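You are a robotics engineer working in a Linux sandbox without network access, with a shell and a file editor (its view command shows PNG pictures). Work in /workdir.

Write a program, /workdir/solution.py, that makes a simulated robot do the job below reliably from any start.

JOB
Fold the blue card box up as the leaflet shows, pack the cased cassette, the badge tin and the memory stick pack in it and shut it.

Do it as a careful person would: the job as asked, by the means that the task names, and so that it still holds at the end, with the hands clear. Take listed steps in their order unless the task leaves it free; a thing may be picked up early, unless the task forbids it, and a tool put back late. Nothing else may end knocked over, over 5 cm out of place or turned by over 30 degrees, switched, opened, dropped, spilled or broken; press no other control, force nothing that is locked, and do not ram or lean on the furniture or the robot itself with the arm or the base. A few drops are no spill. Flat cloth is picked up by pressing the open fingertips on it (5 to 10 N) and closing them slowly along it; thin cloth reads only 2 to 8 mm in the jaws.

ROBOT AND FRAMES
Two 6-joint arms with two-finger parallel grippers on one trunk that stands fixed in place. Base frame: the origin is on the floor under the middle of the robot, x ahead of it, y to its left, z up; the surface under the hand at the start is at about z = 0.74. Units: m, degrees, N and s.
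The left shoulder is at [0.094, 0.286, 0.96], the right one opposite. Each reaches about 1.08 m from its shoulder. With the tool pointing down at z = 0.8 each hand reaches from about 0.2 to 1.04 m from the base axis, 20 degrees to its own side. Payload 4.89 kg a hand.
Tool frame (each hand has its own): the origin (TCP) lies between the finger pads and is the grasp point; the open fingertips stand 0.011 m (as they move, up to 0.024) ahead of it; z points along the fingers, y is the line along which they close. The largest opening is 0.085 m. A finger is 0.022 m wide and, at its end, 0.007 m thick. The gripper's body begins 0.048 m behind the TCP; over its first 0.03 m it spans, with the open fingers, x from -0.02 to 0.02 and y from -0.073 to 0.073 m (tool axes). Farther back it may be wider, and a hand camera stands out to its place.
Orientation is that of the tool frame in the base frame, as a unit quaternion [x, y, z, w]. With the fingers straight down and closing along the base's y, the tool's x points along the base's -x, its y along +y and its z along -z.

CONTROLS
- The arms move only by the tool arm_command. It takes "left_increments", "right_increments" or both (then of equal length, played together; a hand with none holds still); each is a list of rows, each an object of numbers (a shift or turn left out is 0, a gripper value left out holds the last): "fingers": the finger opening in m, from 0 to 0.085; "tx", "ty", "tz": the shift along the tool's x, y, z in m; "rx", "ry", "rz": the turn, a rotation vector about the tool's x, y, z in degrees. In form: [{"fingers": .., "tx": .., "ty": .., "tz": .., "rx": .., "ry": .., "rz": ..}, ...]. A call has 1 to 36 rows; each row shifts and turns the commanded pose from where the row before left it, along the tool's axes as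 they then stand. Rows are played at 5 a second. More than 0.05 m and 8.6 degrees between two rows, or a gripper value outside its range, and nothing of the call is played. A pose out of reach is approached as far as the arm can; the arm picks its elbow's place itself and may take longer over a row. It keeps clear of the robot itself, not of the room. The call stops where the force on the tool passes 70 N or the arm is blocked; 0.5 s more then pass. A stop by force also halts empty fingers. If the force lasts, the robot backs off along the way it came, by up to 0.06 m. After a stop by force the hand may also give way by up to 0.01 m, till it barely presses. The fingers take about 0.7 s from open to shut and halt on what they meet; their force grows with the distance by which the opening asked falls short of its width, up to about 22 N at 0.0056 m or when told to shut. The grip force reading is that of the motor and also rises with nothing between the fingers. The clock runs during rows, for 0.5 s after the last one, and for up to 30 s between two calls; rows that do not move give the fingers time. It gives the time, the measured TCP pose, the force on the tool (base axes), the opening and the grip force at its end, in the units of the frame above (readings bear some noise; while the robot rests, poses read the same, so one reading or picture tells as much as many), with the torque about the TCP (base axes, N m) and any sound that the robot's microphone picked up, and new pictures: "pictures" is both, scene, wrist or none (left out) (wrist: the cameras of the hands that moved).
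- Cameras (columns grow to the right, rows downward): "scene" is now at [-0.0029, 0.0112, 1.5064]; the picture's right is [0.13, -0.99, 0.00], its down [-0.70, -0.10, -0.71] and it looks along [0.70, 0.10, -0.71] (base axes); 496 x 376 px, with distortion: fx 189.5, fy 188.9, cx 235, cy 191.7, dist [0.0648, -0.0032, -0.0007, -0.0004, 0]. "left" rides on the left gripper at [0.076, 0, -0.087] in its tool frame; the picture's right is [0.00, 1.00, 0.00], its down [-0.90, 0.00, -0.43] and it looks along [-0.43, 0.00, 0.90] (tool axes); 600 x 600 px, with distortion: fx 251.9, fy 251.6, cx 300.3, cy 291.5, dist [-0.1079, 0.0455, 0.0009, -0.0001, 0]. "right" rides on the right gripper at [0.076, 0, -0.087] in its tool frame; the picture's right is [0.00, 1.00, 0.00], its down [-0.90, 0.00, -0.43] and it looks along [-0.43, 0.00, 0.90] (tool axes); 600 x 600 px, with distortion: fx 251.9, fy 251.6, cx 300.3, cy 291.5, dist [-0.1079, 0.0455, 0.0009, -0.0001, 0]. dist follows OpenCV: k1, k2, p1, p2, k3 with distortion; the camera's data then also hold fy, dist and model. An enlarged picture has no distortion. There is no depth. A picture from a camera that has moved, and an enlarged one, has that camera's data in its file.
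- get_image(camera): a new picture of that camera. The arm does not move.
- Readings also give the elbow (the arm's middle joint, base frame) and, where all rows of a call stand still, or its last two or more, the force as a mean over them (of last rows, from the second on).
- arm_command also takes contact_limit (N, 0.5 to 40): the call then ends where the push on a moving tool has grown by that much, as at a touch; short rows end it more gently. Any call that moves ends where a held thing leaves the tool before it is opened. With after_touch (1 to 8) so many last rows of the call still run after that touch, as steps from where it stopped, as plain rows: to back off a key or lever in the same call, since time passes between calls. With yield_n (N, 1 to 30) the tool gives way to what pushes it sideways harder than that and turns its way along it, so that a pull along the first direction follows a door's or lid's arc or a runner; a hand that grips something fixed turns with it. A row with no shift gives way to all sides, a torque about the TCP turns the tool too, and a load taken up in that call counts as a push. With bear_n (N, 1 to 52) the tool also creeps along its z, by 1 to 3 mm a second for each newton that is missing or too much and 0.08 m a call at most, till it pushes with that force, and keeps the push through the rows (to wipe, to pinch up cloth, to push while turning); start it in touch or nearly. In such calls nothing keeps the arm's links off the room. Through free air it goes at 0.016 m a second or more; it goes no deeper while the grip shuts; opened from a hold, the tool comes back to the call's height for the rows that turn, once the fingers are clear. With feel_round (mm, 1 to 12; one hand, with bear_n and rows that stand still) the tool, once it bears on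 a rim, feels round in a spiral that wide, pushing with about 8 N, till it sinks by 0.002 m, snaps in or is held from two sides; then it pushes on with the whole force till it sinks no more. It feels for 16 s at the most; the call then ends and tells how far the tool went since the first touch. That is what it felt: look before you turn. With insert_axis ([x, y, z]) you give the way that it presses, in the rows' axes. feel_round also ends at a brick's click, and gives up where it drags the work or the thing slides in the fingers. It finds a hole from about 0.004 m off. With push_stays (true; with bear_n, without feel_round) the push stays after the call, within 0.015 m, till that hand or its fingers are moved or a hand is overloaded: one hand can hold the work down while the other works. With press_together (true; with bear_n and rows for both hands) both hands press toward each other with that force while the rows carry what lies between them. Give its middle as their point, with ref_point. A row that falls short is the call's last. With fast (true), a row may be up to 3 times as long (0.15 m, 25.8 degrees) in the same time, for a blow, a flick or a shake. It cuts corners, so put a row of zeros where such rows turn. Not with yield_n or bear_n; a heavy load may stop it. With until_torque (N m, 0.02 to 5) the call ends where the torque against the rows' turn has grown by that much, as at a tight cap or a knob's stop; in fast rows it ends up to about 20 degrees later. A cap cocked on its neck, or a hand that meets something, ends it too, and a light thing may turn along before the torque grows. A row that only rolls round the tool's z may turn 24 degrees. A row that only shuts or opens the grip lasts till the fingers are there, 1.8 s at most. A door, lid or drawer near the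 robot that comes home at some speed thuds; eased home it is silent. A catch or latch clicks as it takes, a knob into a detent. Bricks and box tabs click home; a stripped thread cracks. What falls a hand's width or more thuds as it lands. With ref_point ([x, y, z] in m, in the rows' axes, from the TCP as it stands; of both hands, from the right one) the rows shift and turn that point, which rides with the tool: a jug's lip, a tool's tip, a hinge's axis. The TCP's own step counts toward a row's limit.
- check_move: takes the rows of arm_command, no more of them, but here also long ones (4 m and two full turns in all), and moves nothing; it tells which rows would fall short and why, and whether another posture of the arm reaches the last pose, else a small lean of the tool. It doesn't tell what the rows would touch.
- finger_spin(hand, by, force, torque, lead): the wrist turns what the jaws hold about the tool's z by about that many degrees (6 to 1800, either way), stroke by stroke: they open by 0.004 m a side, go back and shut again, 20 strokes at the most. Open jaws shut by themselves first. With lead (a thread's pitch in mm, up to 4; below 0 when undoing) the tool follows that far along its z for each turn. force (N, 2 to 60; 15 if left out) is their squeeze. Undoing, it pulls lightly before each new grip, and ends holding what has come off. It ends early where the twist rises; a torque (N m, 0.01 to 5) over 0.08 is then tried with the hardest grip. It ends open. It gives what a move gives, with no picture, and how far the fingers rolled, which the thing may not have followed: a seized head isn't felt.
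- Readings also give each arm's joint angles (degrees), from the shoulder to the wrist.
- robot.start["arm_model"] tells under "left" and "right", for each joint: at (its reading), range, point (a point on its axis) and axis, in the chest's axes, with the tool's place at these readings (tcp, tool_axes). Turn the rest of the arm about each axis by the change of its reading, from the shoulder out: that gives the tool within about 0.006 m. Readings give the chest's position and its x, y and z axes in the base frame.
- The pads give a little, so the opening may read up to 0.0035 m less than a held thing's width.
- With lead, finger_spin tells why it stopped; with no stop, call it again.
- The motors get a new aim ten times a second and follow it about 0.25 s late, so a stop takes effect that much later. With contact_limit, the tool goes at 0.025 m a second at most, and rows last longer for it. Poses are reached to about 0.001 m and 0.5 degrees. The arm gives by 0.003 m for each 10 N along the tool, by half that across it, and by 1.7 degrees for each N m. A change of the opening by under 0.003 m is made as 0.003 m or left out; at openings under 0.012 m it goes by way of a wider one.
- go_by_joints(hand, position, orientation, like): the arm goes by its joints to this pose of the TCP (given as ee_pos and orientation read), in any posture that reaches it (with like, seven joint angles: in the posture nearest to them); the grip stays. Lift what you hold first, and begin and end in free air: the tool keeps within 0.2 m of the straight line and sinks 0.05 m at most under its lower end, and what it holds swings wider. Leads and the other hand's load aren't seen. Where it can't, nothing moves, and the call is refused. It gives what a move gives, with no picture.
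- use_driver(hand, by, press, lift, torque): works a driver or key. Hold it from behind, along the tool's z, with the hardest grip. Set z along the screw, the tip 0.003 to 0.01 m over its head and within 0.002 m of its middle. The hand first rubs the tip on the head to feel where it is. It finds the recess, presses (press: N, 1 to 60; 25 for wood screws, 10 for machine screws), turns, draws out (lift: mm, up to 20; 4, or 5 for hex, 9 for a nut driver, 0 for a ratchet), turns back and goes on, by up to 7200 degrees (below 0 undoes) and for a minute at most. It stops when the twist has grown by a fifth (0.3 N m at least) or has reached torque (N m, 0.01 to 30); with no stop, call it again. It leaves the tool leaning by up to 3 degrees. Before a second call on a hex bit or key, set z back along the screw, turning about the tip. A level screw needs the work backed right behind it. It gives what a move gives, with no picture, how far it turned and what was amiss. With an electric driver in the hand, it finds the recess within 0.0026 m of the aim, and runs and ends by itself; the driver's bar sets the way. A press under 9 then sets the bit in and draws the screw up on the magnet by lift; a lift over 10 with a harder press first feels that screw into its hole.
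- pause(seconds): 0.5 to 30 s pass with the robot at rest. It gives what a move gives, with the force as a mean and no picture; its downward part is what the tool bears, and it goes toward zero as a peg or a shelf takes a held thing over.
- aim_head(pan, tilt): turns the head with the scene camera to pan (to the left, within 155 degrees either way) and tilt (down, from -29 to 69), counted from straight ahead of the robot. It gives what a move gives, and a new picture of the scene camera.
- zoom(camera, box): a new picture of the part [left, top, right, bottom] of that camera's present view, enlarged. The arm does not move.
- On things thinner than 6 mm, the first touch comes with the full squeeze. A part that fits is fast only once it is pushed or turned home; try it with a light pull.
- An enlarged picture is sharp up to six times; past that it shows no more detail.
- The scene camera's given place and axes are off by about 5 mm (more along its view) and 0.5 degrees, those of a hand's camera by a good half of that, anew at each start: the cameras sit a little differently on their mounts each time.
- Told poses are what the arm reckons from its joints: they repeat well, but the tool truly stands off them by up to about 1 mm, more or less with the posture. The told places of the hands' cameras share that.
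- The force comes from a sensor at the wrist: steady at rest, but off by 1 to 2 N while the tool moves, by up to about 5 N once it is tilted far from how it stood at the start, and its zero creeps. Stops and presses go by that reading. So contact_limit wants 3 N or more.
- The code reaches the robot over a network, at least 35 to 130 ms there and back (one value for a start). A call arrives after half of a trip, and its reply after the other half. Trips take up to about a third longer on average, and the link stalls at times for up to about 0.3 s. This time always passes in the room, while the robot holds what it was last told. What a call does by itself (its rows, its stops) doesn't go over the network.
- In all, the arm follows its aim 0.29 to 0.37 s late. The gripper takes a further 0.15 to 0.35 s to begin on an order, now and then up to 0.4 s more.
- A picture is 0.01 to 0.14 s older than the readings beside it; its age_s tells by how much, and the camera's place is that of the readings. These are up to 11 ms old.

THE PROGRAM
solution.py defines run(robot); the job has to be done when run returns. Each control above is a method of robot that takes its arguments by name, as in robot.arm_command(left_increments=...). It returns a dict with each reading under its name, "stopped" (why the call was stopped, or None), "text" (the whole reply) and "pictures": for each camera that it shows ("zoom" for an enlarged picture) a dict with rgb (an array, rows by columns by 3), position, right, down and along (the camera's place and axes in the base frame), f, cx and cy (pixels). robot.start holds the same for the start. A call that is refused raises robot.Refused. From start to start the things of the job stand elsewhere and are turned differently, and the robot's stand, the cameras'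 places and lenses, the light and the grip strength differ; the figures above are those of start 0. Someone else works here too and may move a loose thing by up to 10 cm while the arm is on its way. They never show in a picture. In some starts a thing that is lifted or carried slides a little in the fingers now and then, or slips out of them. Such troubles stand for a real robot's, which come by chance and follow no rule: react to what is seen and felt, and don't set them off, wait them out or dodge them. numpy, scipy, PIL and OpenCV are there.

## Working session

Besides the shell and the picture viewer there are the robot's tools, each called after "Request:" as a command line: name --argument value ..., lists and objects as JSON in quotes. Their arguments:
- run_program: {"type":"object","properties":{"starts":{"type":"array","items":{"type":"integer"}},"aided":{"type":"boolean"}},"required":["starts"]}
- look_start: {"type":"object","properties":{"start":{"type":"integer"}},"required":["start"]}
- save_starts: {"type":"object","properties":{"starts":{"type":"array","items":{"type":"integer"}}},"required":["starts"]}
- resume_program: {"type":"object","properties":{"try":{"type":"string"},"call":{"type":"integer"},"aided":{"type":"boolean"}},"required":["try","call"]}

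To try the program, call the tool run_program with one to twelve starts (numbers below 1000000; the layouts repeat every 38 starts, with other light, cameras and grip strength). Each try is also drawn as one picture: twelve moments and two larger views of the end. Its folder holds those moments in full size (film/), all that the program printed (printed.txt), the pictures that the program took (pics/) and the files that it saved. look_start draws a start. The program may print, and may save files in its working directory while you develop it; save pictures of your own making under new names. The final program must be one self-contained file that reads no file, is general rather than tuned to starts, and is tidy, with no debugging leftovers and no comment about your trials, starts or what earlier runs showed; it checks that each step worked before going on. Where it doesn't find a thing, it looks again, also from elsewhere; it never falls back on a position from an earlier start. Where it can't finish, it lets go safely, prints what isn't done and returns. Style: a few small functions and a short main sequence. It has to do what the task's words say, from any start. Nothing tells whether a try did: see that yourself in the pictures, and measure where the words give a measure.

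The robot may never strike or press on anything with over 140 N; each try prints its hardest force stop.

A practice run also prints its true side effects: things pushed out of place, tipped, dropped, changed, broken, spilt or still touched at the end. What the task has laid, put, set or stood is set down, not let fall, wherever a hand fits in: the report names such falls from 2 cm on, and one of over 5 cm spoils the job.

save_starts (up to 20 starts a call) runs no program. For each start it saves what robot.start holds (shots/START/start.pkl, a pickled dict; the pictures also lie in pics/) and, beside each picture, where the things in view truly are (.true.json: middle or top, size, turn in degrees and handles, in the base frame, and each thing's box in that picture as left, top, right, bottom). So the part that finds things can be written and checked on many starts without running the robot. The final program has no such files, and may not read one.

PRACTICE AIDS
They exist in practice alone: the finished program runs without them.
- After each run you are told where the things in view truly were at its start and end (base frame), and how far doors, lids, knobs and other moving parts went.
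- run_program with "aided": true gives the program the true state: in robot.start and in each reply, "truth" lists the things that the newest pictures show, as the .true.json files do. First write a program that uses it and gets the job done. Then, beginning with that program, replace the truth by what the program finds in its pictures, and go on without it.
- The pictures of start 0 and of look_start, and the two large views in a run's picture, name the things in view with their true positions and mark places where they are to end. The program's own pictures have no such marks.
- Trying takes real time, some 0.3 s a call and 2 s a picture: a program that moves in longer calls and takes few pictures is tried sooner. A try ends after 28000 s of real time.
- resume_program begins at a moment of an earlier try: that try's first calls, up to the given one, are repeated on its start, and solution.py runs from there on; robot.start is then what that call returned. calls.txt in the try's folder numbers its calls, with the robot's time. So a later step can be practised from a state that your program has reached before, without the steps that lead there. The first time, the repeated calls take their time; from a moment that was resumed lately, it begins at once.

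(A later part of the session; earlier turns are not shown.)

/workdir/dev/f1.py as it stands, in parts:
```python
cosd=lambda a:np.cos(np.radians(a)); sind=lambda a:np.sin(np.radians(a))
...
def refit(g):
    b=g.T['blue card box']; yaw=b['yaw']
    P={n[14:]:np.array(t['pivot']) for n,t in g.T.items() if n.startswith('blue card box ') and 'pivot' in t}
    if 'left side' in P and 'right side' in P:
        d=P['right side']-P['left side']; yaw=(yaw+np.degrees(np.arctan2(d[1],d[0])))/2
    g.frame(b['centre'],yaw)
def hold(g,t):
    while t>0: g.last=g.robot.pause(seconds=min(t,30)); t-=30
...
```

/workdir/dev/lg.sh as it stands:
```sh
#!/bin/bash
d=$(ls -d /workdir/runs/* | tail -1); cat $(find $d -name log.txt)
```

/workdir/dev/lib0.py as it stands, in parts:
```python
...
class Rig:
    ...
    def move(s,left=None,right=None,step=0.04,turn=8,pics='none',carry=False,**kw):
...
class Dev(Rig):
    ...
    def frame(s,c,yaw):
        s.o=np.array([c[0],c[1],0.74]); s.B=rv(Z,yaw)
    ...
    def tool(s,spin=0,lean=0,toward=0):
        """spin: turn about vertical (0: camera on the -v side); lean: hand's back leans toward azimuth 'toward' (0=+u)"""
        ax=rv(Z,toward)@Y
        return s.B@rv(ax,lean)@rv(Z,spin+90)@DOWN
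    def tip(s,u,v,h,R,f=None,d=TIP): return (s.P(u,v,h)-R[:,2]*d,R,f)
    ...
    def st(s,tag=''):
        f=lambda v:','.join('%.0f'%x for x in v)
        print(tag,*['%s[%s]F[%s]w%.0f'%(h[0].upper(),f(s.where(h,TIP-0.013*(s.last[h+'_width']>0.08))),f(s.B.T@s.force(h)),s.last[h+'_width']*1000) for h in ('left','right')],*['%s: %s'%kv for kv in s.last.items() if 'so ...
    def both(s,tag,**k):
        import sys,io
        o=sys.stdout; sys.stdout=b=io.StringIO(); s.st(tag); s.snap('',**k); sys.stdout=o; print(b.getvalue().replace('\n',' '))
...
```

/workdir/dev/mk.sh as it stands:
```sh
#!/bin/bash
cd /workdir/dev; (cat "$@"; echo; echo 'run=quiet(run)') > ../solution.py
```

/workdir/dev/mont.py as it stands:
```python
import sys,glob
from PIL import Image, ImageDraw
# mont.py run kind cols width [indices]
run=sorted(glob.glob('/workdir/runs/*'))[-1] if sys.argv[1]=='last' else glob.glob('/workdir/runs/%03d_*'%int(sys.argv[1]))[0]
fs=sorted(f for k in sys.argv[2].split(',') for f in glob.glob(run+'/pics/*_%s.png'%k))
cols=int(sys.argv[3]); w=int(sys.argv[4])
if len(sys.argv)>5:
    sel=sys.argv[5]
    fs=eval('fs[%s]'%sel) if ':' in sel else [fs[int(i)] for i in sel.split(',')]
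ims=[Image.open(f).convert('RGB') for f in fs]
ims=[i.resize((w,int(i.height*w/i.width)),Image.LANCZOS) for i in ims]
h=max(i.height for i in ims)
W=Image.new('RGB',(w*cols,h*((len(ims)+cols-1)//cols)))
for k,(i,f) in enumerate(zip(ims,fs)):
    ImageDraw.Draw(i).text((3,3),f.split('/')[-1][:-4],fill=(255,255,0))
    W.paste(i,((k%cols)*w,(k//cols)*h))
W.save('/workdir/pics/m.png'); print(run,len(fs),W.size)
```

```bash
cd /workdir; cat $(find runs/023_start17 -name log.txt); ls runs/023_start17 runs/023_start17/pics | head -60; python3 dev/mont.py 23 zoom 4 400 -8:
```

```text
 | 605,-116,-90,0 lbe=89 lfe=89 ls=86 rbe=85 rfe=89 rs=85
hold L[-41,-166,-37]F[-1,-1,0]w0 R[39,-115,2]F[4,-10,43]w0
60 L[-41,-156,27]F[1,-3,-3]w0 R[39,-115,3]F[4,-8,43]w0  | 606,-116,-90,0 iw=59 lbe=89 lfe=89 ls=86 rbe=85 rfe=89 rs=85 wt=5 
94 L[-41,-136,34]F[-3,-7,-1]w0 R[39,-113,3]F[3,-3,41]w0  | 608,-118,-91,0 iw=82 lbe=89 lfe=89 ls=86 rbe=85 rfe=89 rs=85 wt=5 
back L[-41,-168,7]F[-0,-0,0]w0 R[39,-113,3]F[4,-4,40]w0  | 608,-118,-91,0 iw=45 lbe=89 lfe=89 ls=86 rbe=85 rfe=89 rs=85 wt=1 
160 L[-41,-109,15]F[0,-3,3]w0 R[9,-19,4]F[1,-7,30]w0  | 609,-118,-91,0 iw=142 lbe=89 lfe=89 ls=86 rbe=85 rfe=89 rs=85 wt=8 
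rest L[-41,-182,30]F[0,-0,-0]w0 R[9,-19,4]F[1,-6,30]w0  | 609,-118,-91,0 fw=1 iw=83 lbe=89 lfe=89 ls=86 rbe=85 rfe=89 rs=85 wt=1 
pinch L[-41,-183,29]F[-0,-0,-0]w0 R[96,1,14]F[-1,-1,1]w3
slid L[-41,-147,29]F[0,-0,0]w0 R[96,-0,14]F[0,0,0]w3
slid | 574,-114,-90,0 iw=83 lbe=89 lfe=89 ls=86 rbe=85 rfe=89 rs=86 wt=1
hold L[-1,-146,-15]F[-1,-0,0]w0 R[19,56,4]F[1,-8,35]w0
60 L[-1,-105,28]F[-0,-3,-2]w0 R[19,58,4]F[0,-1,33]w0  | 576,-114,-90,0 fw=62 iw=83 lbe=89 lfe=89 ls=86 rbe=85 rfe=89 rs=86 
90 L[-1,-84,36]F[0,-2,-1]w0 R[19,58,5]F[-0,-1,33]w0  | 576,-114,-90,0 fw=90 iw=83 lbe=89 lfe=89 ls=86 rbe=85 rfe=89 rs=86 
rest L[-1,-138,112]F[0,-0,-0]w0 R[19,58,4]F[0,-2,34]w0  | 576,-114,-90,0 fw=50 iw=83 lbe=89 lfe=89 ls=86 rbe=85 rfe=89 rs=86 
upright L[-16,-44,45]F[-0,-2,-2]w71 R[19,56,4]F[-0,-2,34]w0  | 576,-114,-90,0 fw=85 iw=83 lbe=89 lfe=89 ls=86 rbe=85 rfe=89 rs=86 
ready L[-16,-57,47]F[0,-1,0]w45 R[19,57,4]F[-1,-1,33]w0  | 577,-114,-91,0 fw=86 iw=85 lbe=89 lfe=89 ls=86 rbe=85 rfe=89 rs=85 wt=1 
-20 L[-15,-59,34]F[0,-2,2]w42 R[19,57,5]F[-0,-1,33]w0  | 577,-114,-91,0 fw=84 iw=105 lbe=89 lfe=89 ls=86 rbe=85 rfe=89 rs=85 wt=3 
   stopped: stopped in row 7 (left hand): the held thing left the tool; the commanded pose is now the measured o
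-40 L[-15,-61,25]F[-1,-0,3]w32 R[19,58,4]F[-3,2,36]w0  | 578,-114,-91,0 fw=87 iw=124 lbe=89 lfe=89 ls=86 rbe=85 rfe=89 rs=86 wt=5 
   stopped: stopped in row 7 (left hand): the held thing left the tool; the commanded pose is now the measured o
-60 L[-15,-64,21]F[0,3,5]w24 R[19,58,4]F[-3,-1,36]w0  | 578,-114,-91,0 fw=90 iw=134 lbe=89 lfe=89 ls=88 rbe=85 rfe=89 rs=88 wt=11 
-70 L[-15,-66,20]F[-1,5,7]w21 R[19,58,4]F[-3,-2,36]w0  | 578,-114,-91,0 fw=90 iw=133 lbe=89 lfe=89 ls=88 rbe=85 rfe=89 rs=88 wt=19 
-80 L[-15,-69,17]F[-1,5,5]w16 R[19,58,4]F[-3,-2,36]w0  | 578,-114,-91,0 fw=90 iw=128 lbe=89 lfe=89 ls=88 rbe=85 rfe=89 rs=88 wt=35 
shut L[-15,-72,14]F[0,6,2]w10 R[19,58,4]F[-3,-2,37]w0  | 577,-114,-90,0 fw=90 iw=123 lbe=89 lfe=90 ls=89 rbe=85 rfe=90 rs=89 wt=54 
open L[-15,-70,12]F[1,2,2]w31 R[19,58,4]F[-3,-2,36]w0  | 577,-114,-90,0 fw=89 iw=120 lbe=89 lfe=89 ls=89 rbe=85 rfe=89 rs=89 wt=38 
runs/023_start17:
calls.txt
film
film.png
log.txt
pics
printed.txt
solution.py

runs/023_start17/pics:
103_zoom.json
103_zoom.png
104_scene.json
104_scene.png
110_zoom.json
110_zoom.png
113_zoom.json
113_zoom.png
115_zoom.json
115_zoom.png
122_zoom.json
122_zoom.png
124_zoom.json
124_zoom.png
133_zoom.json
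133_zoom.png
139_zoom.json
139_zoom.png
142_zoom.json
142_zoom.png
144_zoom.json
144_zoom.png
150_zoom.json
150_zoom.png
152_zoom.json
152_zoom.png
154_zoom.json
154_zoom.png
157_zoom.json
157_zoom.png
161_zoom.json
161_zoom.png
163_zoom.json
163_zoom.png
165_zoom.json
165_zoom.png
167_zoom.json
167_zoom.png
169_zoom.json
169_zoom.png
/workdir/runs/023_start17 8 (1600, 604)
```

View /workdir/start0/pics/000_scene.png

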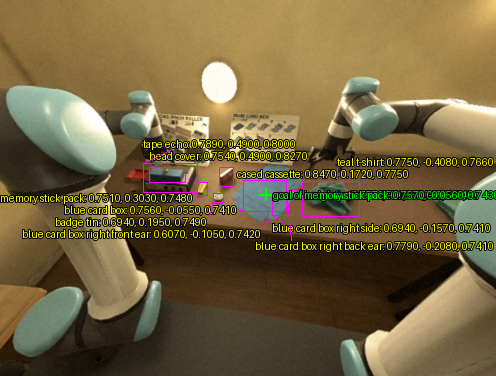

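View /workdir/pics/m.png

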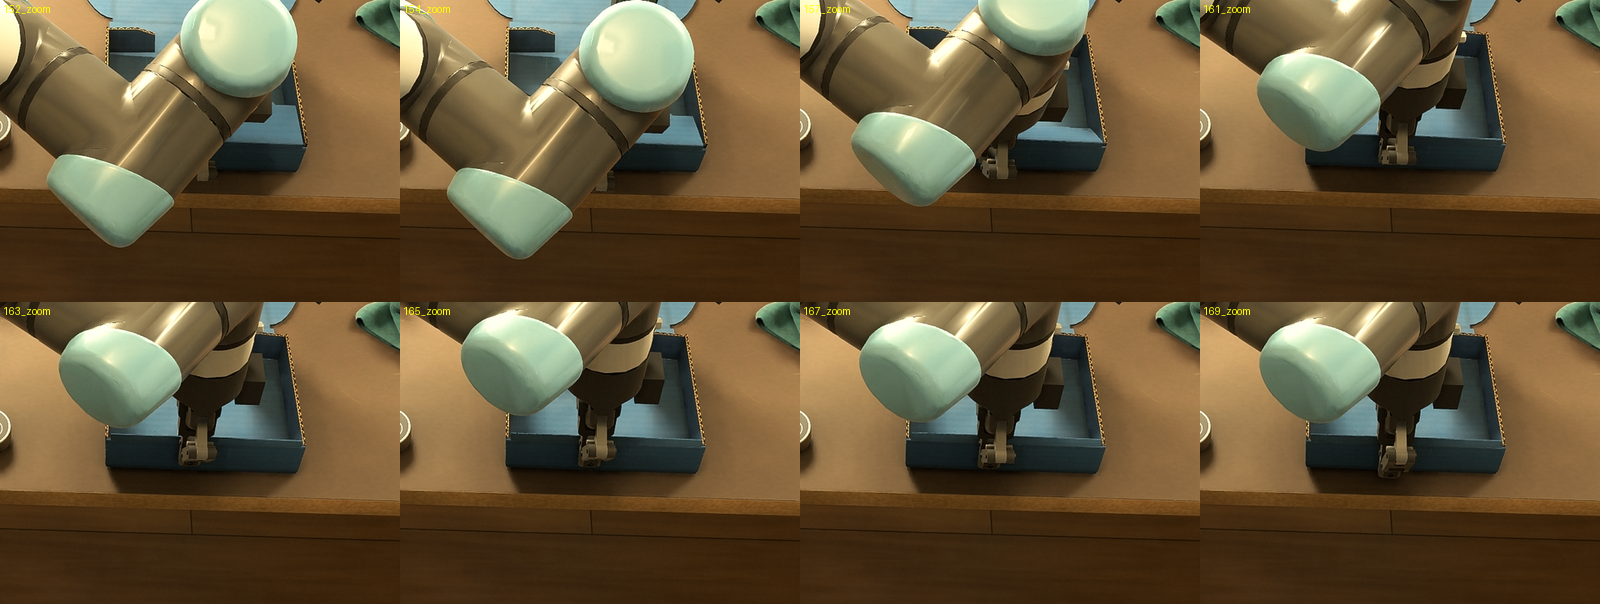

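```bash
cd /workdir; ls pics; cat dev/vis0.py; cat dev/mont.py; ls runs; ls runs/023_start17/film
```

```text
m.png
m1.png
m2.png
import numpy as np, cv2, json
from PIL import Image
def load(path):
    c=json.load(open(path+'.json')); c['rgb']=np.array(Image.open(path+'.png').convert('RGB')); return c
def project(c,P):
    d=P-np.array(c['position'])
    z=d@np.array(c['along']); x=d@np.array(c['right'])/z; y=d@np.array(c['down'])/z
    if c.get('dist') is not None:
        k1,k2,p1,p2,k3=c['dist']; r=x*x+y*y; g=1+r*(k1+r*(k2+r*k3))
        x,y=x*g+2*p1*x*y+p2*(r+2*x*x), y*g+p1*(r+2*y*y)+2*p2*x*y
    return np.stack([c['f']*x+c['cx'],c.get('fy',c['f'])*y+c['cy']],-1)
def rect(c,o,yaw,z,ur,vr,res):
    u=np.array([np.cos(np.radians(yaw)),np.sin(np.radians(yaw)),0]); v=np.array([-u[1],u[0],0])
    U,V=np.meshgrid(np.arange(ur[0],ur[1],res),np.arange(vr[1],vr[0],-res))
    P=np.array([o[0],o[1],z])+U[...,None]*u+V[...,None]*v
    m=project(c,P).astype(np.float32)
    return cv2.remap(c['rgb'],m[...,0],m[...,1],cv2.INTER_LINEAR)
def grid(im,ur,vr,res,st=0.01):
    im=im.copy(); o=im.copy()
    for k in range(int(np.ceil(ur[0]/st)),int(ur[1]/st)+1):
        x=int(round((k*st-ur[0])/res)); cv2.line(o,(x,0),(x,im.shape[0]),(255,255,0) if k%5 else (255,0,0),1)
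        if k%2==0: cv2.putText(im,str(k*10),(x-12,12),0,0.4,(255,255,255),1);cv2.putText(o,str(k*10),(x-12,12),0,0.4,(255,255,255),1)
    for k in range(int(np.ceil(vr[0]/st)),int(vr[1]/st)+1):
        y=int(round((vr[1]-k*st)/res)); cv2.line(o,(0,y),(im.shape[1],y),(255,255,0) if k%5 else (255,0,0),1)
        if k%2==0: cv2.putText(im,str(k*10),(0,y+4),0,0.4,(255,255,255),1);cv2.putText(o,str(k*10),(0,y+4),0,0.4,(255,255,255),1)
    return cv2.addWeighted(im,0.8,o,0.2,0)
import sys,glob
from PIL import Image, ImageDraw
# mont.py run kind cols width [indices]
run=sorted(glob.glob('/workdir/runs/*'))[-1] if sys.argv[1]=='last' else glob.glob('/workdir/runs/%03d_*'%int(sys.argv[1]))[0]
fs=sorted(f for k in sys.argv[2].split(',') for f in glob.glob(run+'/pics/*_%s.png'%k))
cols=int(sys.argv[3]); w=int(sys.argv[4])
if len(sys.argv)>5:
    sel=sys.argv[5]
    fs=eval('fs[%s]'%sel) if ':' in sel else [fs[int(i)] for i in sel.split(',')]
ims=[Image.open(f).convert('RGB') for f in fs]
ims=[i.resize((w,int(i.height*w/i.width)),Image.LANCZOS) for i in ims]
h=max(i.height for i in ims)
W=Image.new('RGB',(w*cols,h*((len(ims)+cols-1)//cols)))
for k,(i,f) in enumerate(zip(ims,fs)):
    ImageDraw.Draw(i).text((3,3),f.split('/')[-1][:-4],fill=(255,255,0))
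    W.paste(i,((k%cols)*w,(k//cols)*h))
W.save('/workdir/pics/m.png'); print(run,len(fs),W.size)
002_start0
003_start0
004_start0
005_start17
006_start17
007_start17
008_start17
009_start17
010_start17
011_start17
012_start17
013_start17
014_start17
015_start17
016_start17
017_start17
018_start17
019_start17
020_start17
021_start17
022_start17
023_start17
00_181s.png
01_181s.png
02_194s.png
03_194s.png
04_206s.png
05_221s.png
06_234s.png
07_248s.png
08_261s.png
09_261s.png
10_276s.png
11_285s.png
```

```bash
cd /workdir; ls runs/002_start0/pics runs/003_start0/pics; python3 -c "
from PIL import Image
for f in ['pics/m1.png','pics/m2.png']: print(Image.open(f).size)"; cat dev/e1.py
```

```text
runs/002_start0/pics:
000_left.json
000_left.png
000_right.json
000_right.png
000_scene.json
000_scene.png
001_zoom.json
001_zoom.png
002_zoom.json
002_zoom.png
003_zoom.json
003_zoom.png
004_zoom.json
004_zoom.png
005_zoom.json
005_zoom.png

runs/003_start0/pics:
000_left.json
000_left.png
000_right.json
000_right.png
000_scene.json
000_scene.png
002_right.json
002_right.png
003_zoom.json
003_zoom.png
004_right.json
004_right.png
006_right.json
006_right.png
(1200, 960)
(1200, 1161)
def run(robot):
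    g=Rig(robot)
    g.move(left=([0.55,0.45,1.05],DOWN))
    R=rv(Y,-65)@DOWN
    r=g.move(right=([0.86,-0.09,0.97],R,0.085),pics='wrist'); g.show()
    for b in ([370,215,470,315],[290,215,390,315],[210,215,310,315],[390,180,490,280],[310,180,410,280],[240,180,340,280],[375,120,475,220]):
        robot.zoom(camera='right',box=b)
    for x,y,z in ((0.74,0.0,0.95),(0.84,-0.09,0.95),(0.92,-0.15,0.93)):
        r=g.move(right=([x,y,z],DOWN),pics='wrist'); g.show()
        robot.zoom(camera='right',box=[130,20,470,360])
    print(json.dumps([t for t in r['truth'] if 'box' in t['name']]))
```

```bash
cd /workdir; python3 dev/mont.py 4 zoom 3 500 0:7; ls runs/004_start0/pics
```

```text
/workdir/runs/004_start0 7 (1500, 1500)
000_left.json
000_left.png
000_right.json
000_right.png
000_scene.json
000_scene.png
002_right.json
002_right.png
003_zoom.json
003_zoom.png
004_zoom.json
004_zoom.png
005_zoom.json
005_zoom.png
006_zoom.json
006_zoom.png
007_zoom.json
007_zoom.png
008_zoom.json
008_zoom.png
009_zoom.json
009_zoom.png
010_right.json
010_right.png
012_zoom.json
012_zoom.png
013_right.json
013_right.png
014_zoom.json
014_zoom.png
015_right.json
015_right.png
016_zoom.json
016_zoom.png
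```

View /workdir/pics/m.png

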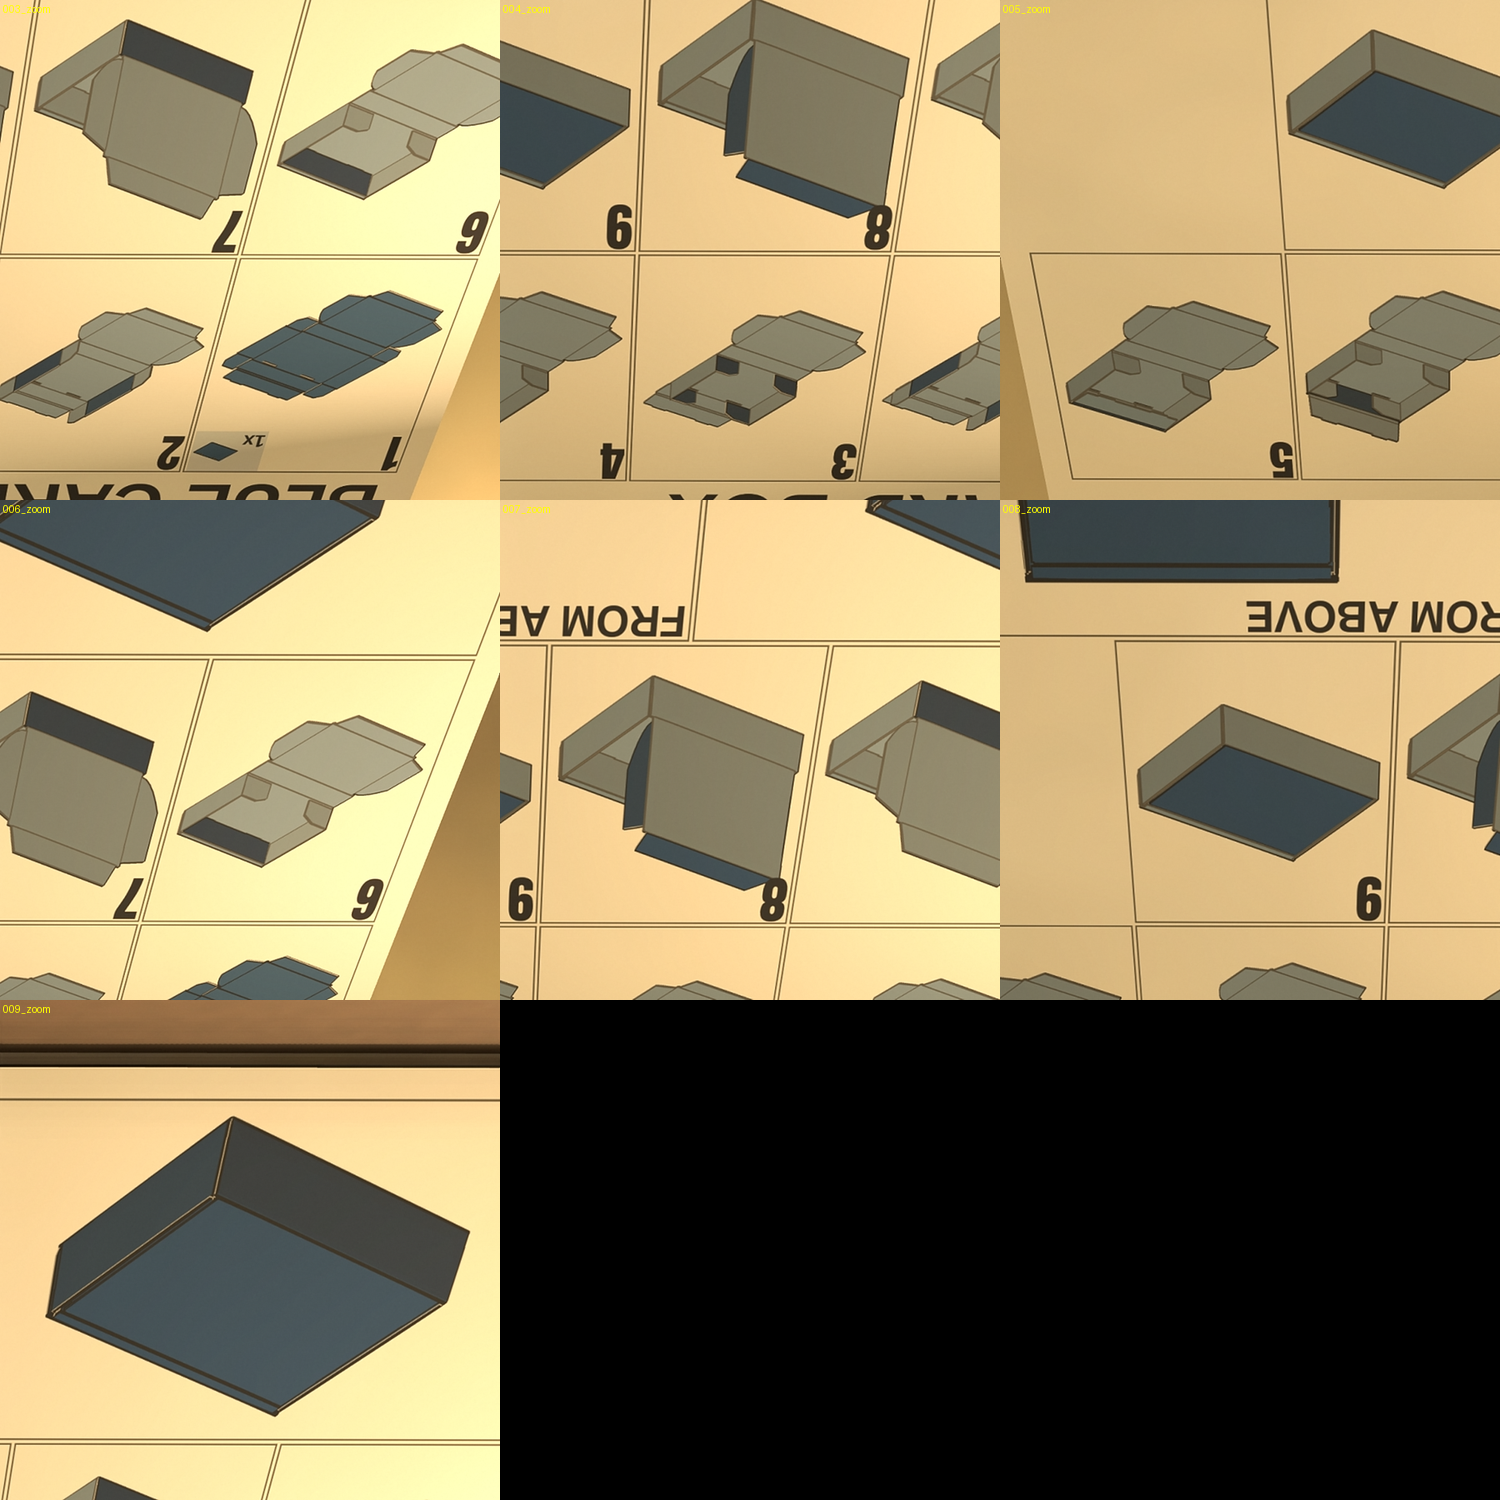

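```bash
cd /workdir/dev; cat > e13.py <<'EOF'
def run(robot):
    g=Dev(robot); g.frame((0.574,-0.114),-90); g.cmd['right']=g.tip(20,55,-10,g.tool(90,22,60))[:2]; refit(g)
    S=lambda t:g.both(t,w=50,at=(0,-80,20))
    S('start')
    p,R=g.cmd['left']
    for dz in (2,4,6,9):
        g.move(left=[(p-Z*dz/1000,R)]*2,step=0.002); S(dz)
    hold(g,2)
    g.move(left=[(None,None,0.035)]*4); S('open')
    g.move(left=(p+Z*0.1,R),right=g.tip(20,55,100,g.tool(90,22,60))); g.move(left=g.tip(-200,-70,150,R)); S('clear')
    print(g.last['text'])
EOF
./mk.sh lib0.py f1.py f2.py e13.py
```

```text
(no output)
```

Request:
resume_program --try "023_start17" --call 136 --aided true

```text
start 17: the program ran to its end; ended at 296 s after 16 calls; force stops 0; side effects: none; picture: runs/024_start17/film.png
truly, at the start (base frame, m): blue card box middle [0.678, -0.099, 0.741], turned -88.0 degrees; cased cassette middle [0.809, 0.136, 0.775], turned 17.0 degrees; blue card box inside top [0.68, -0.099, 0.743], turned -88.0 degrees; badge tin middle [0.535, 0.109, 0.749], turned 157.0 degrees; memory stick pack middle [0.674, 0.143, 0.748], turned -160.0 degrees; blue card box right front ear middle [0.579, -0.221, 0.741], turned to -0.0 degrees (shut 90.0, open 0.0); cover nut middle [0.704, 0.44, 0.855], turned -90.0 degrees; tape echo mix knob middle [0.65, 0.356, 0.778], turned to 135.0 degrees (shut 0.0, open 270.0); blue card box wall top middle [0.553, -0.103, 0.741], turned to -0.0 degrees (shut 90.0, open 0.0); blue card box front wall middle [0.579, -0.102, 0.741], turned to -0.0 degrees (shut 90.0, open 0.0); blue card box inner wall middle [0.527, -0.103, 0.741], turned to 0.0 degrees (shut 90.0, open 0.0); head cover middle [0.704, 0.44,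 0.827], turned -90.0 degrees; blue card box right side middle [0.681, -0.218, 0.741], turned to 0.0 degrees (shut 90.0, open 0.0); tape echo repeat knob middle [0.65, 0.398, 0.778], turned to 135.0 degrees (shut 0.0, open 270.0); tape echo time knob middle [0.65, 0.44, 0.778], turned to 135.0 degrees (shut 0.0, open 270.0); blue card box left front ear middle [0.573, 0.017, 0.741], turned to -0.0 degrees (shut 90.0, open 0.0)
truly, at the end (base frame, m): blue card box middle [0.577, -0.115, 0.741], turned -90.0 degrees; cased cassette middle [0.809, 0.136, 0.775], turned 17.0 degrees; blue card box inside top [0.579, -0.115, 0.743], turned -90.0 degrees; badge tin middle [0.535, 0.109, 0.749], turned 157.0 degrees; memory stick pack middle [0.674, 0.143, 0.748], turned -160.0 degrees; blue card box right back ear middle [0.653, -0.188, 0.766], turned to 85.2 degrees (shut 90.0, open 0.0); blue card box back wall middle [0.677, -0.115, 0.742], turned to 0.1 degrees (shut 90.0, open 0.0); blue card box left back ear middle [0.651, -0.043, 0.765], turned to 89.4 degrees (shut 90.0, open 0.0); blue card box right side middle [0.578, -0.213, 0.764], turned to 86.0 degrees (shut 90.0, open 0.0); blue card box inner wall middle [0.495, -0.115, 0.788], turned to 84.3 degrees (shut 90.0, open 0.0); blue card box left side middle [0.577, -0.017, 0.764], turned to 86.7 degrees (shut 90.0, open 0.0); blue card box right front ear middle [0.503, -0.185, 0.766], turned to 87.7 degrees (shut 90.0, open 0.0); blue card box lid middle [0.771, -0.115, 0.742], turned to -0.1 degrees (shut 90.0, open 0.0); blue card box front wall middle [0.487, -0.115, 0.759], turned to 52.4 degrees (shut 90.0, open 0.0); blue card box wall top middle [0.473, -0.115, 0.781], turned to 32.7 degrees (shut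 90.0, open 0.0); blue card box left front ear middle [0.503, -0.046, 0.766], turned to 87.9 degrees (shut 90.0, open 0.0)
truly, parts that move: blue card box right front ear turns from 90 (shut) to 0 (open) degrees: -0 at the start, -0 to 90 on the way, 87.7 at the end; tape echo mix knob turns from 0 (shut) to 270 (open) degrees: 135 at the start, 135 to 135 on the way, 135 at the end; blue card box wall top turns from 90 (shut) to 0 (open) degrees: -0 at the start, -0 to 59.5 on the way, 32.7 at the end; blue card box front wall turns from 90 (shut) to 0 (open) degrees: -0 at the start, -0.3 to 90.7 on the way, 52.4 at the end; blue card box inner wall turns from 90 (shut) to 0 (open) degrees: 0 at the start, 0 to 142.4 on the way, 84.3 at the end; blue card box right side turns from 90 (shut) to 0 (open) degrees: 0 at the start, 0 to 90 on the way, 86 at the end; tape echo repeat knob turns from 0 (shut) to 270 (open) degrees: 135 at the start, 135 to 135 on the way, 135 at the end; tape echo time knob turns from 0 (shut) to 270 (open) degrees: 135 at the start, 135 to 135 on the way, 135 at the end
```

```bash
cd /workdir; dev/lg.sh | cut -c1-250; python3 dev/mont.py last zoom 4 400 -4:
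```

```text
 | 577,-114,-90,0 fw=90 iw=123 lbe=89 lfe=90 ls=89 rbe=85 rfe=90 rs=89 wt=54
start L[-15,-73,14]F[1,7,2]w10 R[20,57,4]F[-3,-2,37]w0  | 577,-114,-90,0 fw=90 iw=123 lbe=89 lfe=90 ls=89 rbe=85 rfe=90 rs=89 wt=55 
2 L[-15,-73,14]F[-0,4,7]w9 R[20,57,4]F[-3,-2,36]w0  | 577,-114,-90,0 fw=90 iw=121 lbe=89 lfe=89 ls=89 rbe=85 rfe=89 rs=89 wt=57 
4 L[-15,-73,14]F[-2,2,13]w9 R[20,57,4]F[-2,-2,36]w0  | 577,-114,-90,0 fw=90 iw=121 lbe=89 lfe=89 ls=89 rbe=85 rfe=89 rs=89 wt=58 
6 L[-15,-73,14]F[-2,2,16]w9 R[20,57,4]F[-2,-1,36]w0  | 577,-114,-90,0 fw=90 iw=120 lbe=89 lfe=89 ls=89 rbe=85 rfe=89 rs=89 wt=58 
9 L[-15,-73,14]F[-4,0,22]w9 R[20,57,4]F[-2,-1,35]w0  | 577,-114,-90,0 fw=90 iw=120 lbe=89 lfe=89 ls=89 rbe=85 rfe=89 rs=89 wt=59 
open L[-15,-72,14]F[-1,1,1]w35 R[20,57,4]F[-2,-2,36]w0  | 577,-114,-90,0 fw=88 iw=111 lbe=89 lfe=89 ls=89 rbe=85 rfe=89 rs=89 wt=43 
clear L[-200,-72,148]F[0,0,-0]w35 R[21,55,99]F[-1,-1,-0]w0  | 577,-115,-90,0 fw=52 iw=84 lbe=89 lfe=87 ls=86 rbe=85 rfe=87 rs=86 wt=32 
time_s: 296.4
left_ee_pos: [0.5057, 0.086, 0.9122]
left_orientation: [0.707, 0.708, -0.001, 0.001]
left_wrist_force: [0.2, -0.3, -0.1]
left_torque: [0.03, 0.02, 0.02]
left_width: 0.0352
left_gripper_force: 0.1
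left_joint angles: [22.9, 15.4, 0.0, 107.9, 123.4, 89.9, -67.0]
left_elbow: [0.161, 0.3698, 1.3701]
right_ee_pos: [0.6397, -0.1396, 0.8611]
right_orientation: [-0.692, 0.697, 0.183, -0.048]
right_wrist_force: [-1.2, 0.6, -0.5]
right_torque: [-0.02, -0.14, -0.01]
right_width: 0.0
right_gripper_force: 22.7
right_joint angles: [8.6, 35.5, 0.0, 83.6, 101.8, 76.4, -83.1]
right_elbow: [0.3028, -0.3761, 1.3059]
left joints allow a turn about the tool's z of: [100.0, -240.0]
chest position: [0.0, -0.0, 0.9601]
chest axes: [[1.0, 0.0001, 0.0], [-0.0001, 1.0, 0.0], [0.0, 0.0, 1.0]]
head pan, tilt: [1.4, 47.6]
/workdir/runs/024_start17 4 (1600, 302)
```

```bash
cd /workdir/dev; cat > e13.py <<'EOF'
def run(robot):
    g=Dev(robot); g.frame((0.574,-0.114),-90); g.cmd['right']=g.tip(20,55,-10,g.tool(90,22,60))[:2]; refit(g)
    S=lambda t:g.both(t,w=50,at=(0,-80,20))
    p,R=g.cmd['left']
    RP=g.tool(90,30,0)
    P=lambda z:g.tip(65,-73,z+5.5,RP)
    g.move(right=g.tip(20,55,30,g.tool(90,22,60)),step=0.01)
    g.move(right=[g.tip(60,40,90,RP),P(70)]); S('over')
    for z in (52,48,44,40,36,32):
        g.move(right=P(z),step=0.002); S(z)
    hold(g,2)
    g.move(left=[(None,None,0.035)]*4); S('open')
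    g.move(left=(p+Z*0.1,R));g.move(right=P(100),step=0.01); g.move(left=g.tip(-200,-70,150,R)); S('clear')
EOF
./mk.sh lib0.py f1.py f2.py e13.py
```

```text
(no output)
```

Request:
resume_program --try "023_start17" --call 136 --aided true

```text
start 17: the program ran to its end; ended at 306 s after 23 calls; force stops 0; side effects: none; picture: runs/025_start17/film.png
truly, at the start (base frame, m): blue card box middle [0.678, -0.099, 0.741], turned -88.0 degrees; cased cassette middle [0.809, 0.136, 0.775], turned 17.0 degrees; blue card box inside top [0.68, -0.099, 0.743], turned -88.0 degrees; badge tin middle [0.535, 0.109, 0.749], turned 157.0 degrees; memory stick pack middle [0.674, 0.143, 0.748], turned -160.0 degrees; blue card box right front ear middle [0.579, -0.221, 0.741], turned to -0.0 degrees (shut 90.0, open 0.0); cover nut middle [0.704, 0.44, 0.855], turned -90.0 degrees; tape echo mix knob middle [0.65, 0.356, 0.778], turned to 135.0 degrees (shut 0.0, open 270.0); blue card box wall top middle [0.553, -0.103, 0.741], turned to -0.0 degrees (shut 90.0, open 0.0); blue card box front wall middle [0.579, -0.102, 0.741], turned to -0.0 degrees (shut 90.0, open 0.0); blue card box inner wall middle [0.527, -0.103, 0.741], turned to 0.0 degrees (shut 90.0, open 0.0); head cover middle [0.704, 0.44, 0.827], turned -90.0 degrees; blue card box right side middle [0.681, -0.218, 0.741], turned to 0.0 degrees (shut 90.0, open 0.0); tape echo repeat knob middle [0.65, 0.398, 0.778], turned to 135.0 degrees (shut 0.0, open 270.0); tape echo time knob middle [0.65, 0.44, 0.778], turned to 135.0 degrees (shut 0.0, open 270.0); blue card box left front ear middle [0.573, 0.017, 0.741], turned to -0.0 degrees (shut 90.0, open 0.0)
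truly, at the end (base frame, m): blue card box middle [0.575, -0.114, 0.742], turned -90.0 degrees; cased cassette middle [0.809, 0.136, 0.775], turned 17.0 degrees; blue card box inside top [0.577, -0.114, 0.743], turned -90.0 degrees; badge tin middle [0.535, 0.109, 0.749], turned 157.0 degrees; memory stick pack middle [0.674, 0.143, 0.748], turned -160.0 degrees; blue card box wall top middle [0.501, -0.114, 0.786], turned to 91.9 degrees (shut 90.0, open 0.0); blue card box right side middle [0.574, -0.211, 0.764], turned to 89.7 degrees (shut 90.0, open 0.0); blue card box inner wall middle [0.505, -0.114, 0.764], turned to 87.2 degrees (shut 90.0, open 0.0); blue card box front wall middle [0.498, -0.114, 0.764], turned to 89.4 degrees (shut 90.0, open 0.0); blue card box right back ear middle [0.65, -0.186, 0.764], turned to 85.2 degrees (shut 90.0, open 0.0); blue card box left front ear middle [0.502, -0.046, 0.764], turned to 89.6 degrees (shut 90.0, open 0.0); blue card box left side middle [0.576, -0.017, 0.764], turned to 89.7 degrees (shut 90.0, open 0.0); blue card box back wall middle [0.674, -0.115, 0.742], turned to -0.4 degrees (shut 90.0, open 0.0); blue card box left back ear middle [0.649, -0.043, 0.764], turned to 89.6 degrees (shut 90.0, open 0.0); blue card box right lid wing middle [0.77, -0.224, 0.742], turned to 0.0 degrees (shut 90.0, open 0.0); blue card box lid middle [0.768, -0.115, 0.741], turned to 0.3 degrees (shut 90.0, open 0.0)
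truly, parts that move: blue card box right front ear turns from 90 (shut) to 0 (open) degrees: -0 at the start, -0 to 90 on the way, 89.6 at the end; tape echo mix knob turns from 0 (shut) to 270 (open) degrees: 135 at the start, 135 to 135 on the way, 135 at the end; blue card box wall top turns from 90 (shut) to 0 (open) degrees: -0 at the start, -0 to 93.5 on the way, 91.9 at the end; blue card box front wall turns from 90 (shut) to 0 (open) degrees: -0 at the start, -0 to 90.7 on the way, 89.4 at the end; blue card box inner wall turns from 90 (shut) to 0 (open) degrees: 0 at the start, 0 to 123.5 on the way, 87.2 at the end; blue card box right side turns from 90 (shut) to 0 (open) degrees: 0 at the start, 0 to 89.7 on the way, 89.7 at the end; tape echo repeat knob turns from 0 (shut) to 270 (open) degrees: 135 at the start, 135 to 135 on the way, 135 at the end; tape echo time knob turns from 0 (shut) to 270 (open) degrees: 135 at the start, 135 to 135 on the way, 135 at the end
```

```bash
cd /workdir; dev/lg.sh | cut -c1-250; python3 dev/mont.py last zoom 4 400 -4:
```

```text
 | 577,-114,-90,0 fw=90 iw=123 lbe=89 lfe=90 ls=89 rbe=85 rfe=90 rs=89 wt=54
over L[-15,-74,14]F[-0,1,3]w9 R[66,-73,74]F[1,-2,-1]w0  | 576,-114,-90,0 fw=90 iw=121 lbe=89 lfe=89 ls=89 rbe=85 rfe=89 rs=89 wt=58 
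52 L[-15,-74,14]F[-1,-1,5]w9 R[65,-73,56]F[0,-2,2]w0  | 576,-114,-90,0 fw=90 iw=120 lbe=89 lfe=89 ls=89 rbe=85 rfe=89 rs=89 wt=58 
48 L[-15,-74,14]F[1,0,3]w9 R[65,-73,56]F[0,-4,10]w0  | 576,-114,-90,0 fw=90 iw=120 lbe=89 lfe=90 ls=89 rbe=85 rfe=90 rs=89 wt=59 
44 L[-15,-74,14]F[0,1,3]w9 R[65,-73,56]F[-0,-6,22]w0  | 576,-114,-90,0 fw=90 iw=119 lbe=89 lfe=90 ls=89 rbe=85 rfe=90 rs=89 wt=59 
40 L[-15,-74,14]F[1,1,4]w9 R[65,-73,56]F[-1,-8,31]w0  | 576,-114,-90,0 fw=90 iw=119 lbe=89 lfe=90 ls=89 rbe=85 rfe=90 rs=89 wt=60 
36 L[-15,-74,14]F[2,2,3]w9 R[66,-72,55]F[-1,-8,40]w0  | 576,-114,-90,0 fw=90 iw=118 lbe=89 lfe=90 ls=89 rbe=85 rfe=90 rs=89 wt=60 
32 L[-15,-74,14]F[2,3,2]w9 R[66,-72,55]F[-2,-9,52]w0  | 576,-114,-90,0 fw=90 iw=117 lbe=89 lfe=90 ls=89 rbe=85 rfe=90 rs=89 wt=61 
open L[-14,-74,13]F[0,0,0]w35 R[66,-70,52]F[-1,-4,43]w0 heard: click, click heard: click, click  | 576,-114,-90,0 fw=90 iw=87 lbe=89 lfe=90 ls=89 rbe=85 rfe=90 rs=89 wt=93 
clear L[-200,-72,148]F[0,-0,0]w35 R[65,-72,104]F[2,-2,-1]w0  | 575,-114,-90,0 fw=89 iw=87 lbe=89 lfe=89 ls=89 rbe=85 rfe=89 rs=89 wt=91 
/workdir/runs/025_start17 4 (1600, 302)
```

```bash
cd /workdir/dev; cat > f3.py <<'EOF'
def tilted(g,a,u,v,z,lam,f=None):
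    dv,dz=v-76.5,z-1.5
    return g.tip(u,76.5+dv*cosd(a)+dz*sind(a),1.5-dv*sind(a)+dz*cosd(a),g.tool(0,lam-a,270),f)
def back_up(g,c):
    S=lambda t:g.both(t,w=70,at=(0,60,40))
    J=lambda a,z=20,f=None:tilted(g,a,96.5,-10,z,35,f)
    g.move(right=J(0,110,0.04)); g.move(right=J(0,20)); g.move(right=[J(0,20,0.0)]*3); g.st('pinch')
    g.frame(c,-90)
    g.move(right=J(0),step=0.015); S('slid')
    RH=g.tool(-90,30,125)
    g.move(left=[g.tip(-100,0,140,g.tool(-90),0.0),g.tip(-10,112,90,RH,0.0)]); g.move(left=g.tip(-10,112,12,RH)); g.move(left=g.tip(-10,112,-4,RH),step=0.003); g.st('hold')
    for a0,a1 in ((0,30),(30,60),(60,85),(85,92)):
        g.move(right=[J(a) for a in np.linspace(a0,a1,7)[1:]]); S(a1)
    hold(g,10); S('held')
    g.move(right=[J(a) for a in np.linspace(92,56,7)[1:]]); S('back')
    g.move(right=[J(56,20,0.04)]*3); g.move(right=J(56,100)); S('free')
    g.move(left=g.tip(-10,112,12,RH),step=0.005); g.move(left=g.tip(-60,160,120,RH)); S('clear')
EOF
cat > e14.py <<'EOF'
def run(robot):
    g=Dev(robot); refit(g)
    back_up(g,(0.509,-0.115))
EOF
./mk.sh lib0.py f1.py f2.py f3.py e14.py; tail -2 ../runs/025_start17/calls.txt
```

```text
158 305.7 s arm_command
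159 305.7 s zoom
```

Request:
resume_program --try "025_start17" --call 159 --aided true

```text
start 17: the program ran to its end; ended at 346 s after 27 calls; force stops 0; side effects: none; picture: runs/026_start17/film.png
truly, at the start (base frame, m): blue card box middle [0.678, -0.099, 0.741], turned -88.0 degrees; cased cassette middle [0.809, 0.136, 0.775], turned 17.0 degrees; blue card box inside top [0.68, -0.099, 0.743], turned -88.0 degrees; badge tin middle [0.535, 0.109, 0.749], turned 157.0 degrees; memory stick pack middle [0.674, 0.143, 0.748], turned -160.0 degrees; blue card box right front ear middle [0.579, -0.221, 0.741], turned to -0.0 degrees (shut 90.0, open 0.0); cover nut middle [0.704, 0.44, 0.855], turned -90.0 degrees; tape echo mix knob middle [0.65, 0.356, 0.778], turned to 135.0 degrees (shut 0.0, open 270.0); blue card box wall top middle [0.553, -0.103, 0.741], turned to -0.0 degrees (shut 90.0, open 0.0); blue card box front wall middle [0.579, -0.102, 0.741], turned to -0.0 degrees (shut 90.0, open 0.0); blue card box inner wall middle [0.527, -0.103, 0.741], turned to 0.0 degrees (shut 90.0, open 0.0); head cover middle [0.704, 0.44, 0.827], turned -90.0 degrees; blue card box right side middle [0.681, -0.218, 0.741], turned to 0.0 degrees (shut 90.0, open 0.0); tape echo repeat knob middle [0.65, 0.398, 0.778], turned to 135.0 degrees (shut 0.0, open 270.0); tape echo time knob middle [0.65, 0.44, 0.778], turned to 135.0 degrees (shut 0.0, open 270.0); blue card box left front ear middle [0.573, 0.017, 0.741], turned to -0.0 degrees (shut 90.0, open 0.0)
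truly, at the end (base frame, m): blue card box middle [0.53, -0.116, 0.793], turned -89.0 degrees; cased cassette middle [0.809, 0.136, 0.775], turned 17.0 degrees; blue card box inside top [0.532, -0.116, 0.793], turned -89.0 degrees; badge tin middle [0.535, 0.109, 0.749], turned 157.0 degrees; memory stick pack middle [0.674, 0.143, 0.748], turned -160.0 degrees; blue card box right side middle [0.546, -0.213, 0.81], turned to 89.4 degrees (shut 90.0, open 0.0); blue card box right back ear middle [0.601, -0.187, 0.76], turned to 87.9 degrees (shut 90.0, open 0.0); blue card box right front ear middle [0.492, -0.185, 0.859], turned to 89.6 degrees (shut 90.0, open 0.0); blue card box left back ear middle [0.599, -0.044, 0.76], turned to 88.8 degrees (shut 90.0, open 0.0); blue card box left lid wing middle [0.705, -0.005, 0.742], turned to 0.3 degrees (shut 90.0, open 0.0); blue card box left side middle [0.544, -0.019, 0.81], turned to 89.6 degrees (shut 90.0, open 0.0); blue card box wall top middle [0.505, -0.117, 0.875], turned to 91.8 degrees (shut 90.0, open 0.0); blue card box lid middle [0.704, -0.114, 0.742], turned to 0.0 degrees (shut 90.0, open 0.0); blue card box inner wall middle [0.493, -0.117, 0.856], turned to 87.3 degrees (shut 90.0, open 0.0); blue card box right lid wing middle [0.708, -0.223, 0.742], turned to 0.1 degrees (shut 90.0, open 0.0); blue card box back wall middle [0.61, -0.115, 0.741], turned to 42.0 degrees (shut 90.0, open 0.0)
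truly, parts that move: blue card box right front ear turns from 90 (shut) to 0 (open) degrees: -0 at the start, -0 to 90 on the way, 89.6 at the end; tape echo mix knob turns from 0 (shut) to 270 (open) degrees: 135 at the start, 135 to 135 on the way, 135 at the end; blue card box wall top turns from 90 (shut) to 0 (open) degrees: -0 at the start, -0 to 93.5 on the way, 91.8 at the end; blue card box front wall turns from 90 (shut) to 0 (open) degrees: -0 at the start, -0 to 90.7 on the way, 89.4 at the end; blue card box inner wall turns from 90 (shut) to 0 (open) degrees: 0 at the start, 0 to 123.5 on the way, 87.3 at the end; blue card box right side turns from 90 (shut) to 0 (open) degrees: 0 at the start, 0 to 90 on the way, 89.4 at the end; tape echo repeat knob turns from 0 (shut) to 270 (open) degrees: 135 at the start, 135 to 135 on the way, 135 at the end; tape echo time knob turns from 0 (shut) to 270 (open) degrees: 135 at the start, 135 to 135 on the way, 135 at the end
```

```bash
cd /workdir; dev/lg.sh | cut -c1-250; python3 dev/mont.py last zoom 3 500 -9:
```

```text
 | 575,-114,-90,0 fw=89 iw=87 lbe=89 lfe=89 ls=89 rbe=85 rfe=89 rs=89 wt=91
pinch L[-199,-70,148]F[0,-0,0]w35 R[96,-11,20]F[0,-1,2]w3
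slid L[-201,-3,148]F[0,0,0]w35 R[96,-10,20]F[1,-1,1]w3  | 509,-115,-90,0 fw=89 iw=87 lbe=89 lfe=89 ls=89 rbe=85 rfe=89 rs=89 wt=91 
hold L[-10,111,6]F[-2,-5,20]w0 R[96,-11,19]F[2,0,1]w3
30 L[-10,112,6]F[-2,-3,21]w0 R[97,9,61]F[2,-5,-0]w3  | 519,-115,-90,28 bw=25 fw=89 iw=87 lbe=89 ls=89 lid=3 rbe=85 rfe=89 rs=90 wt=91 
60 L[-10,112,6]F[-1,-2,20]w0 R[97,47,86]F[0,-4,1]w3  | 546,-116,-89,58 bw=56 fw=89 iw=87 lbe=88 ls=89 lid=1 rbe=87 rfe=89 rs=89 wt=91 
85 L[-10,113,6]F[-1,-1,20]w0 R[97,86,91]F[1,-4,1]w3  | 577,-116,-89,82 bw=82 fw=89 iw=87 lbe=89 ls=89 rbe=89 rfe=89 rs=89 wt=91 
92 L[-10,113,6]F[-1,-0,20]w0 R[97,97,89]F[-1,-3,1]w3  | 586,-116,-89,90 bw=89 fw=89 iw=87 lbe=89 ls=89 rbe=89 rfe=89 rs=89 wt=91 
held L[-10,113,6]F[-1,0,19]w0 R[97,97,89]F[-1,-3,2]w3  | 587,-116,-89,90 bw=89 fw=89 iw=87 lbe=89 ls=89 rbe=89 rfe=89 rs=89 wt=91 
back L[-10,113,6]F[-1,0,19]w0 R[98,43,83]F[2,1,-1]w3  | 543,-116,-89,55 bw=54 fw=89 iw=87 lbe=88 ls=89 rbe=87 rfe=89 rs=89 wt=91 
free L[-10,113,6]F[-0,-0,19]w0 R[97,109,128]F[-1,-0,-0]w40  | 530,-116,-89,42 bw=42 lbe=88 ls=89 rbe=87 rfe=89 rs=89 wt=91 
clear L[-61,160,121]F[0,1,1]w0 R[97,109,127]F[-1,-0,-0]w40  | 530,-116,-89,42 bw=42 iw=87 lbe=88 ls=89 rbe=87 rfe=89 rs=89 wt=91 
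/workdir/runs/026_start17 9 (1500, 1134)
```

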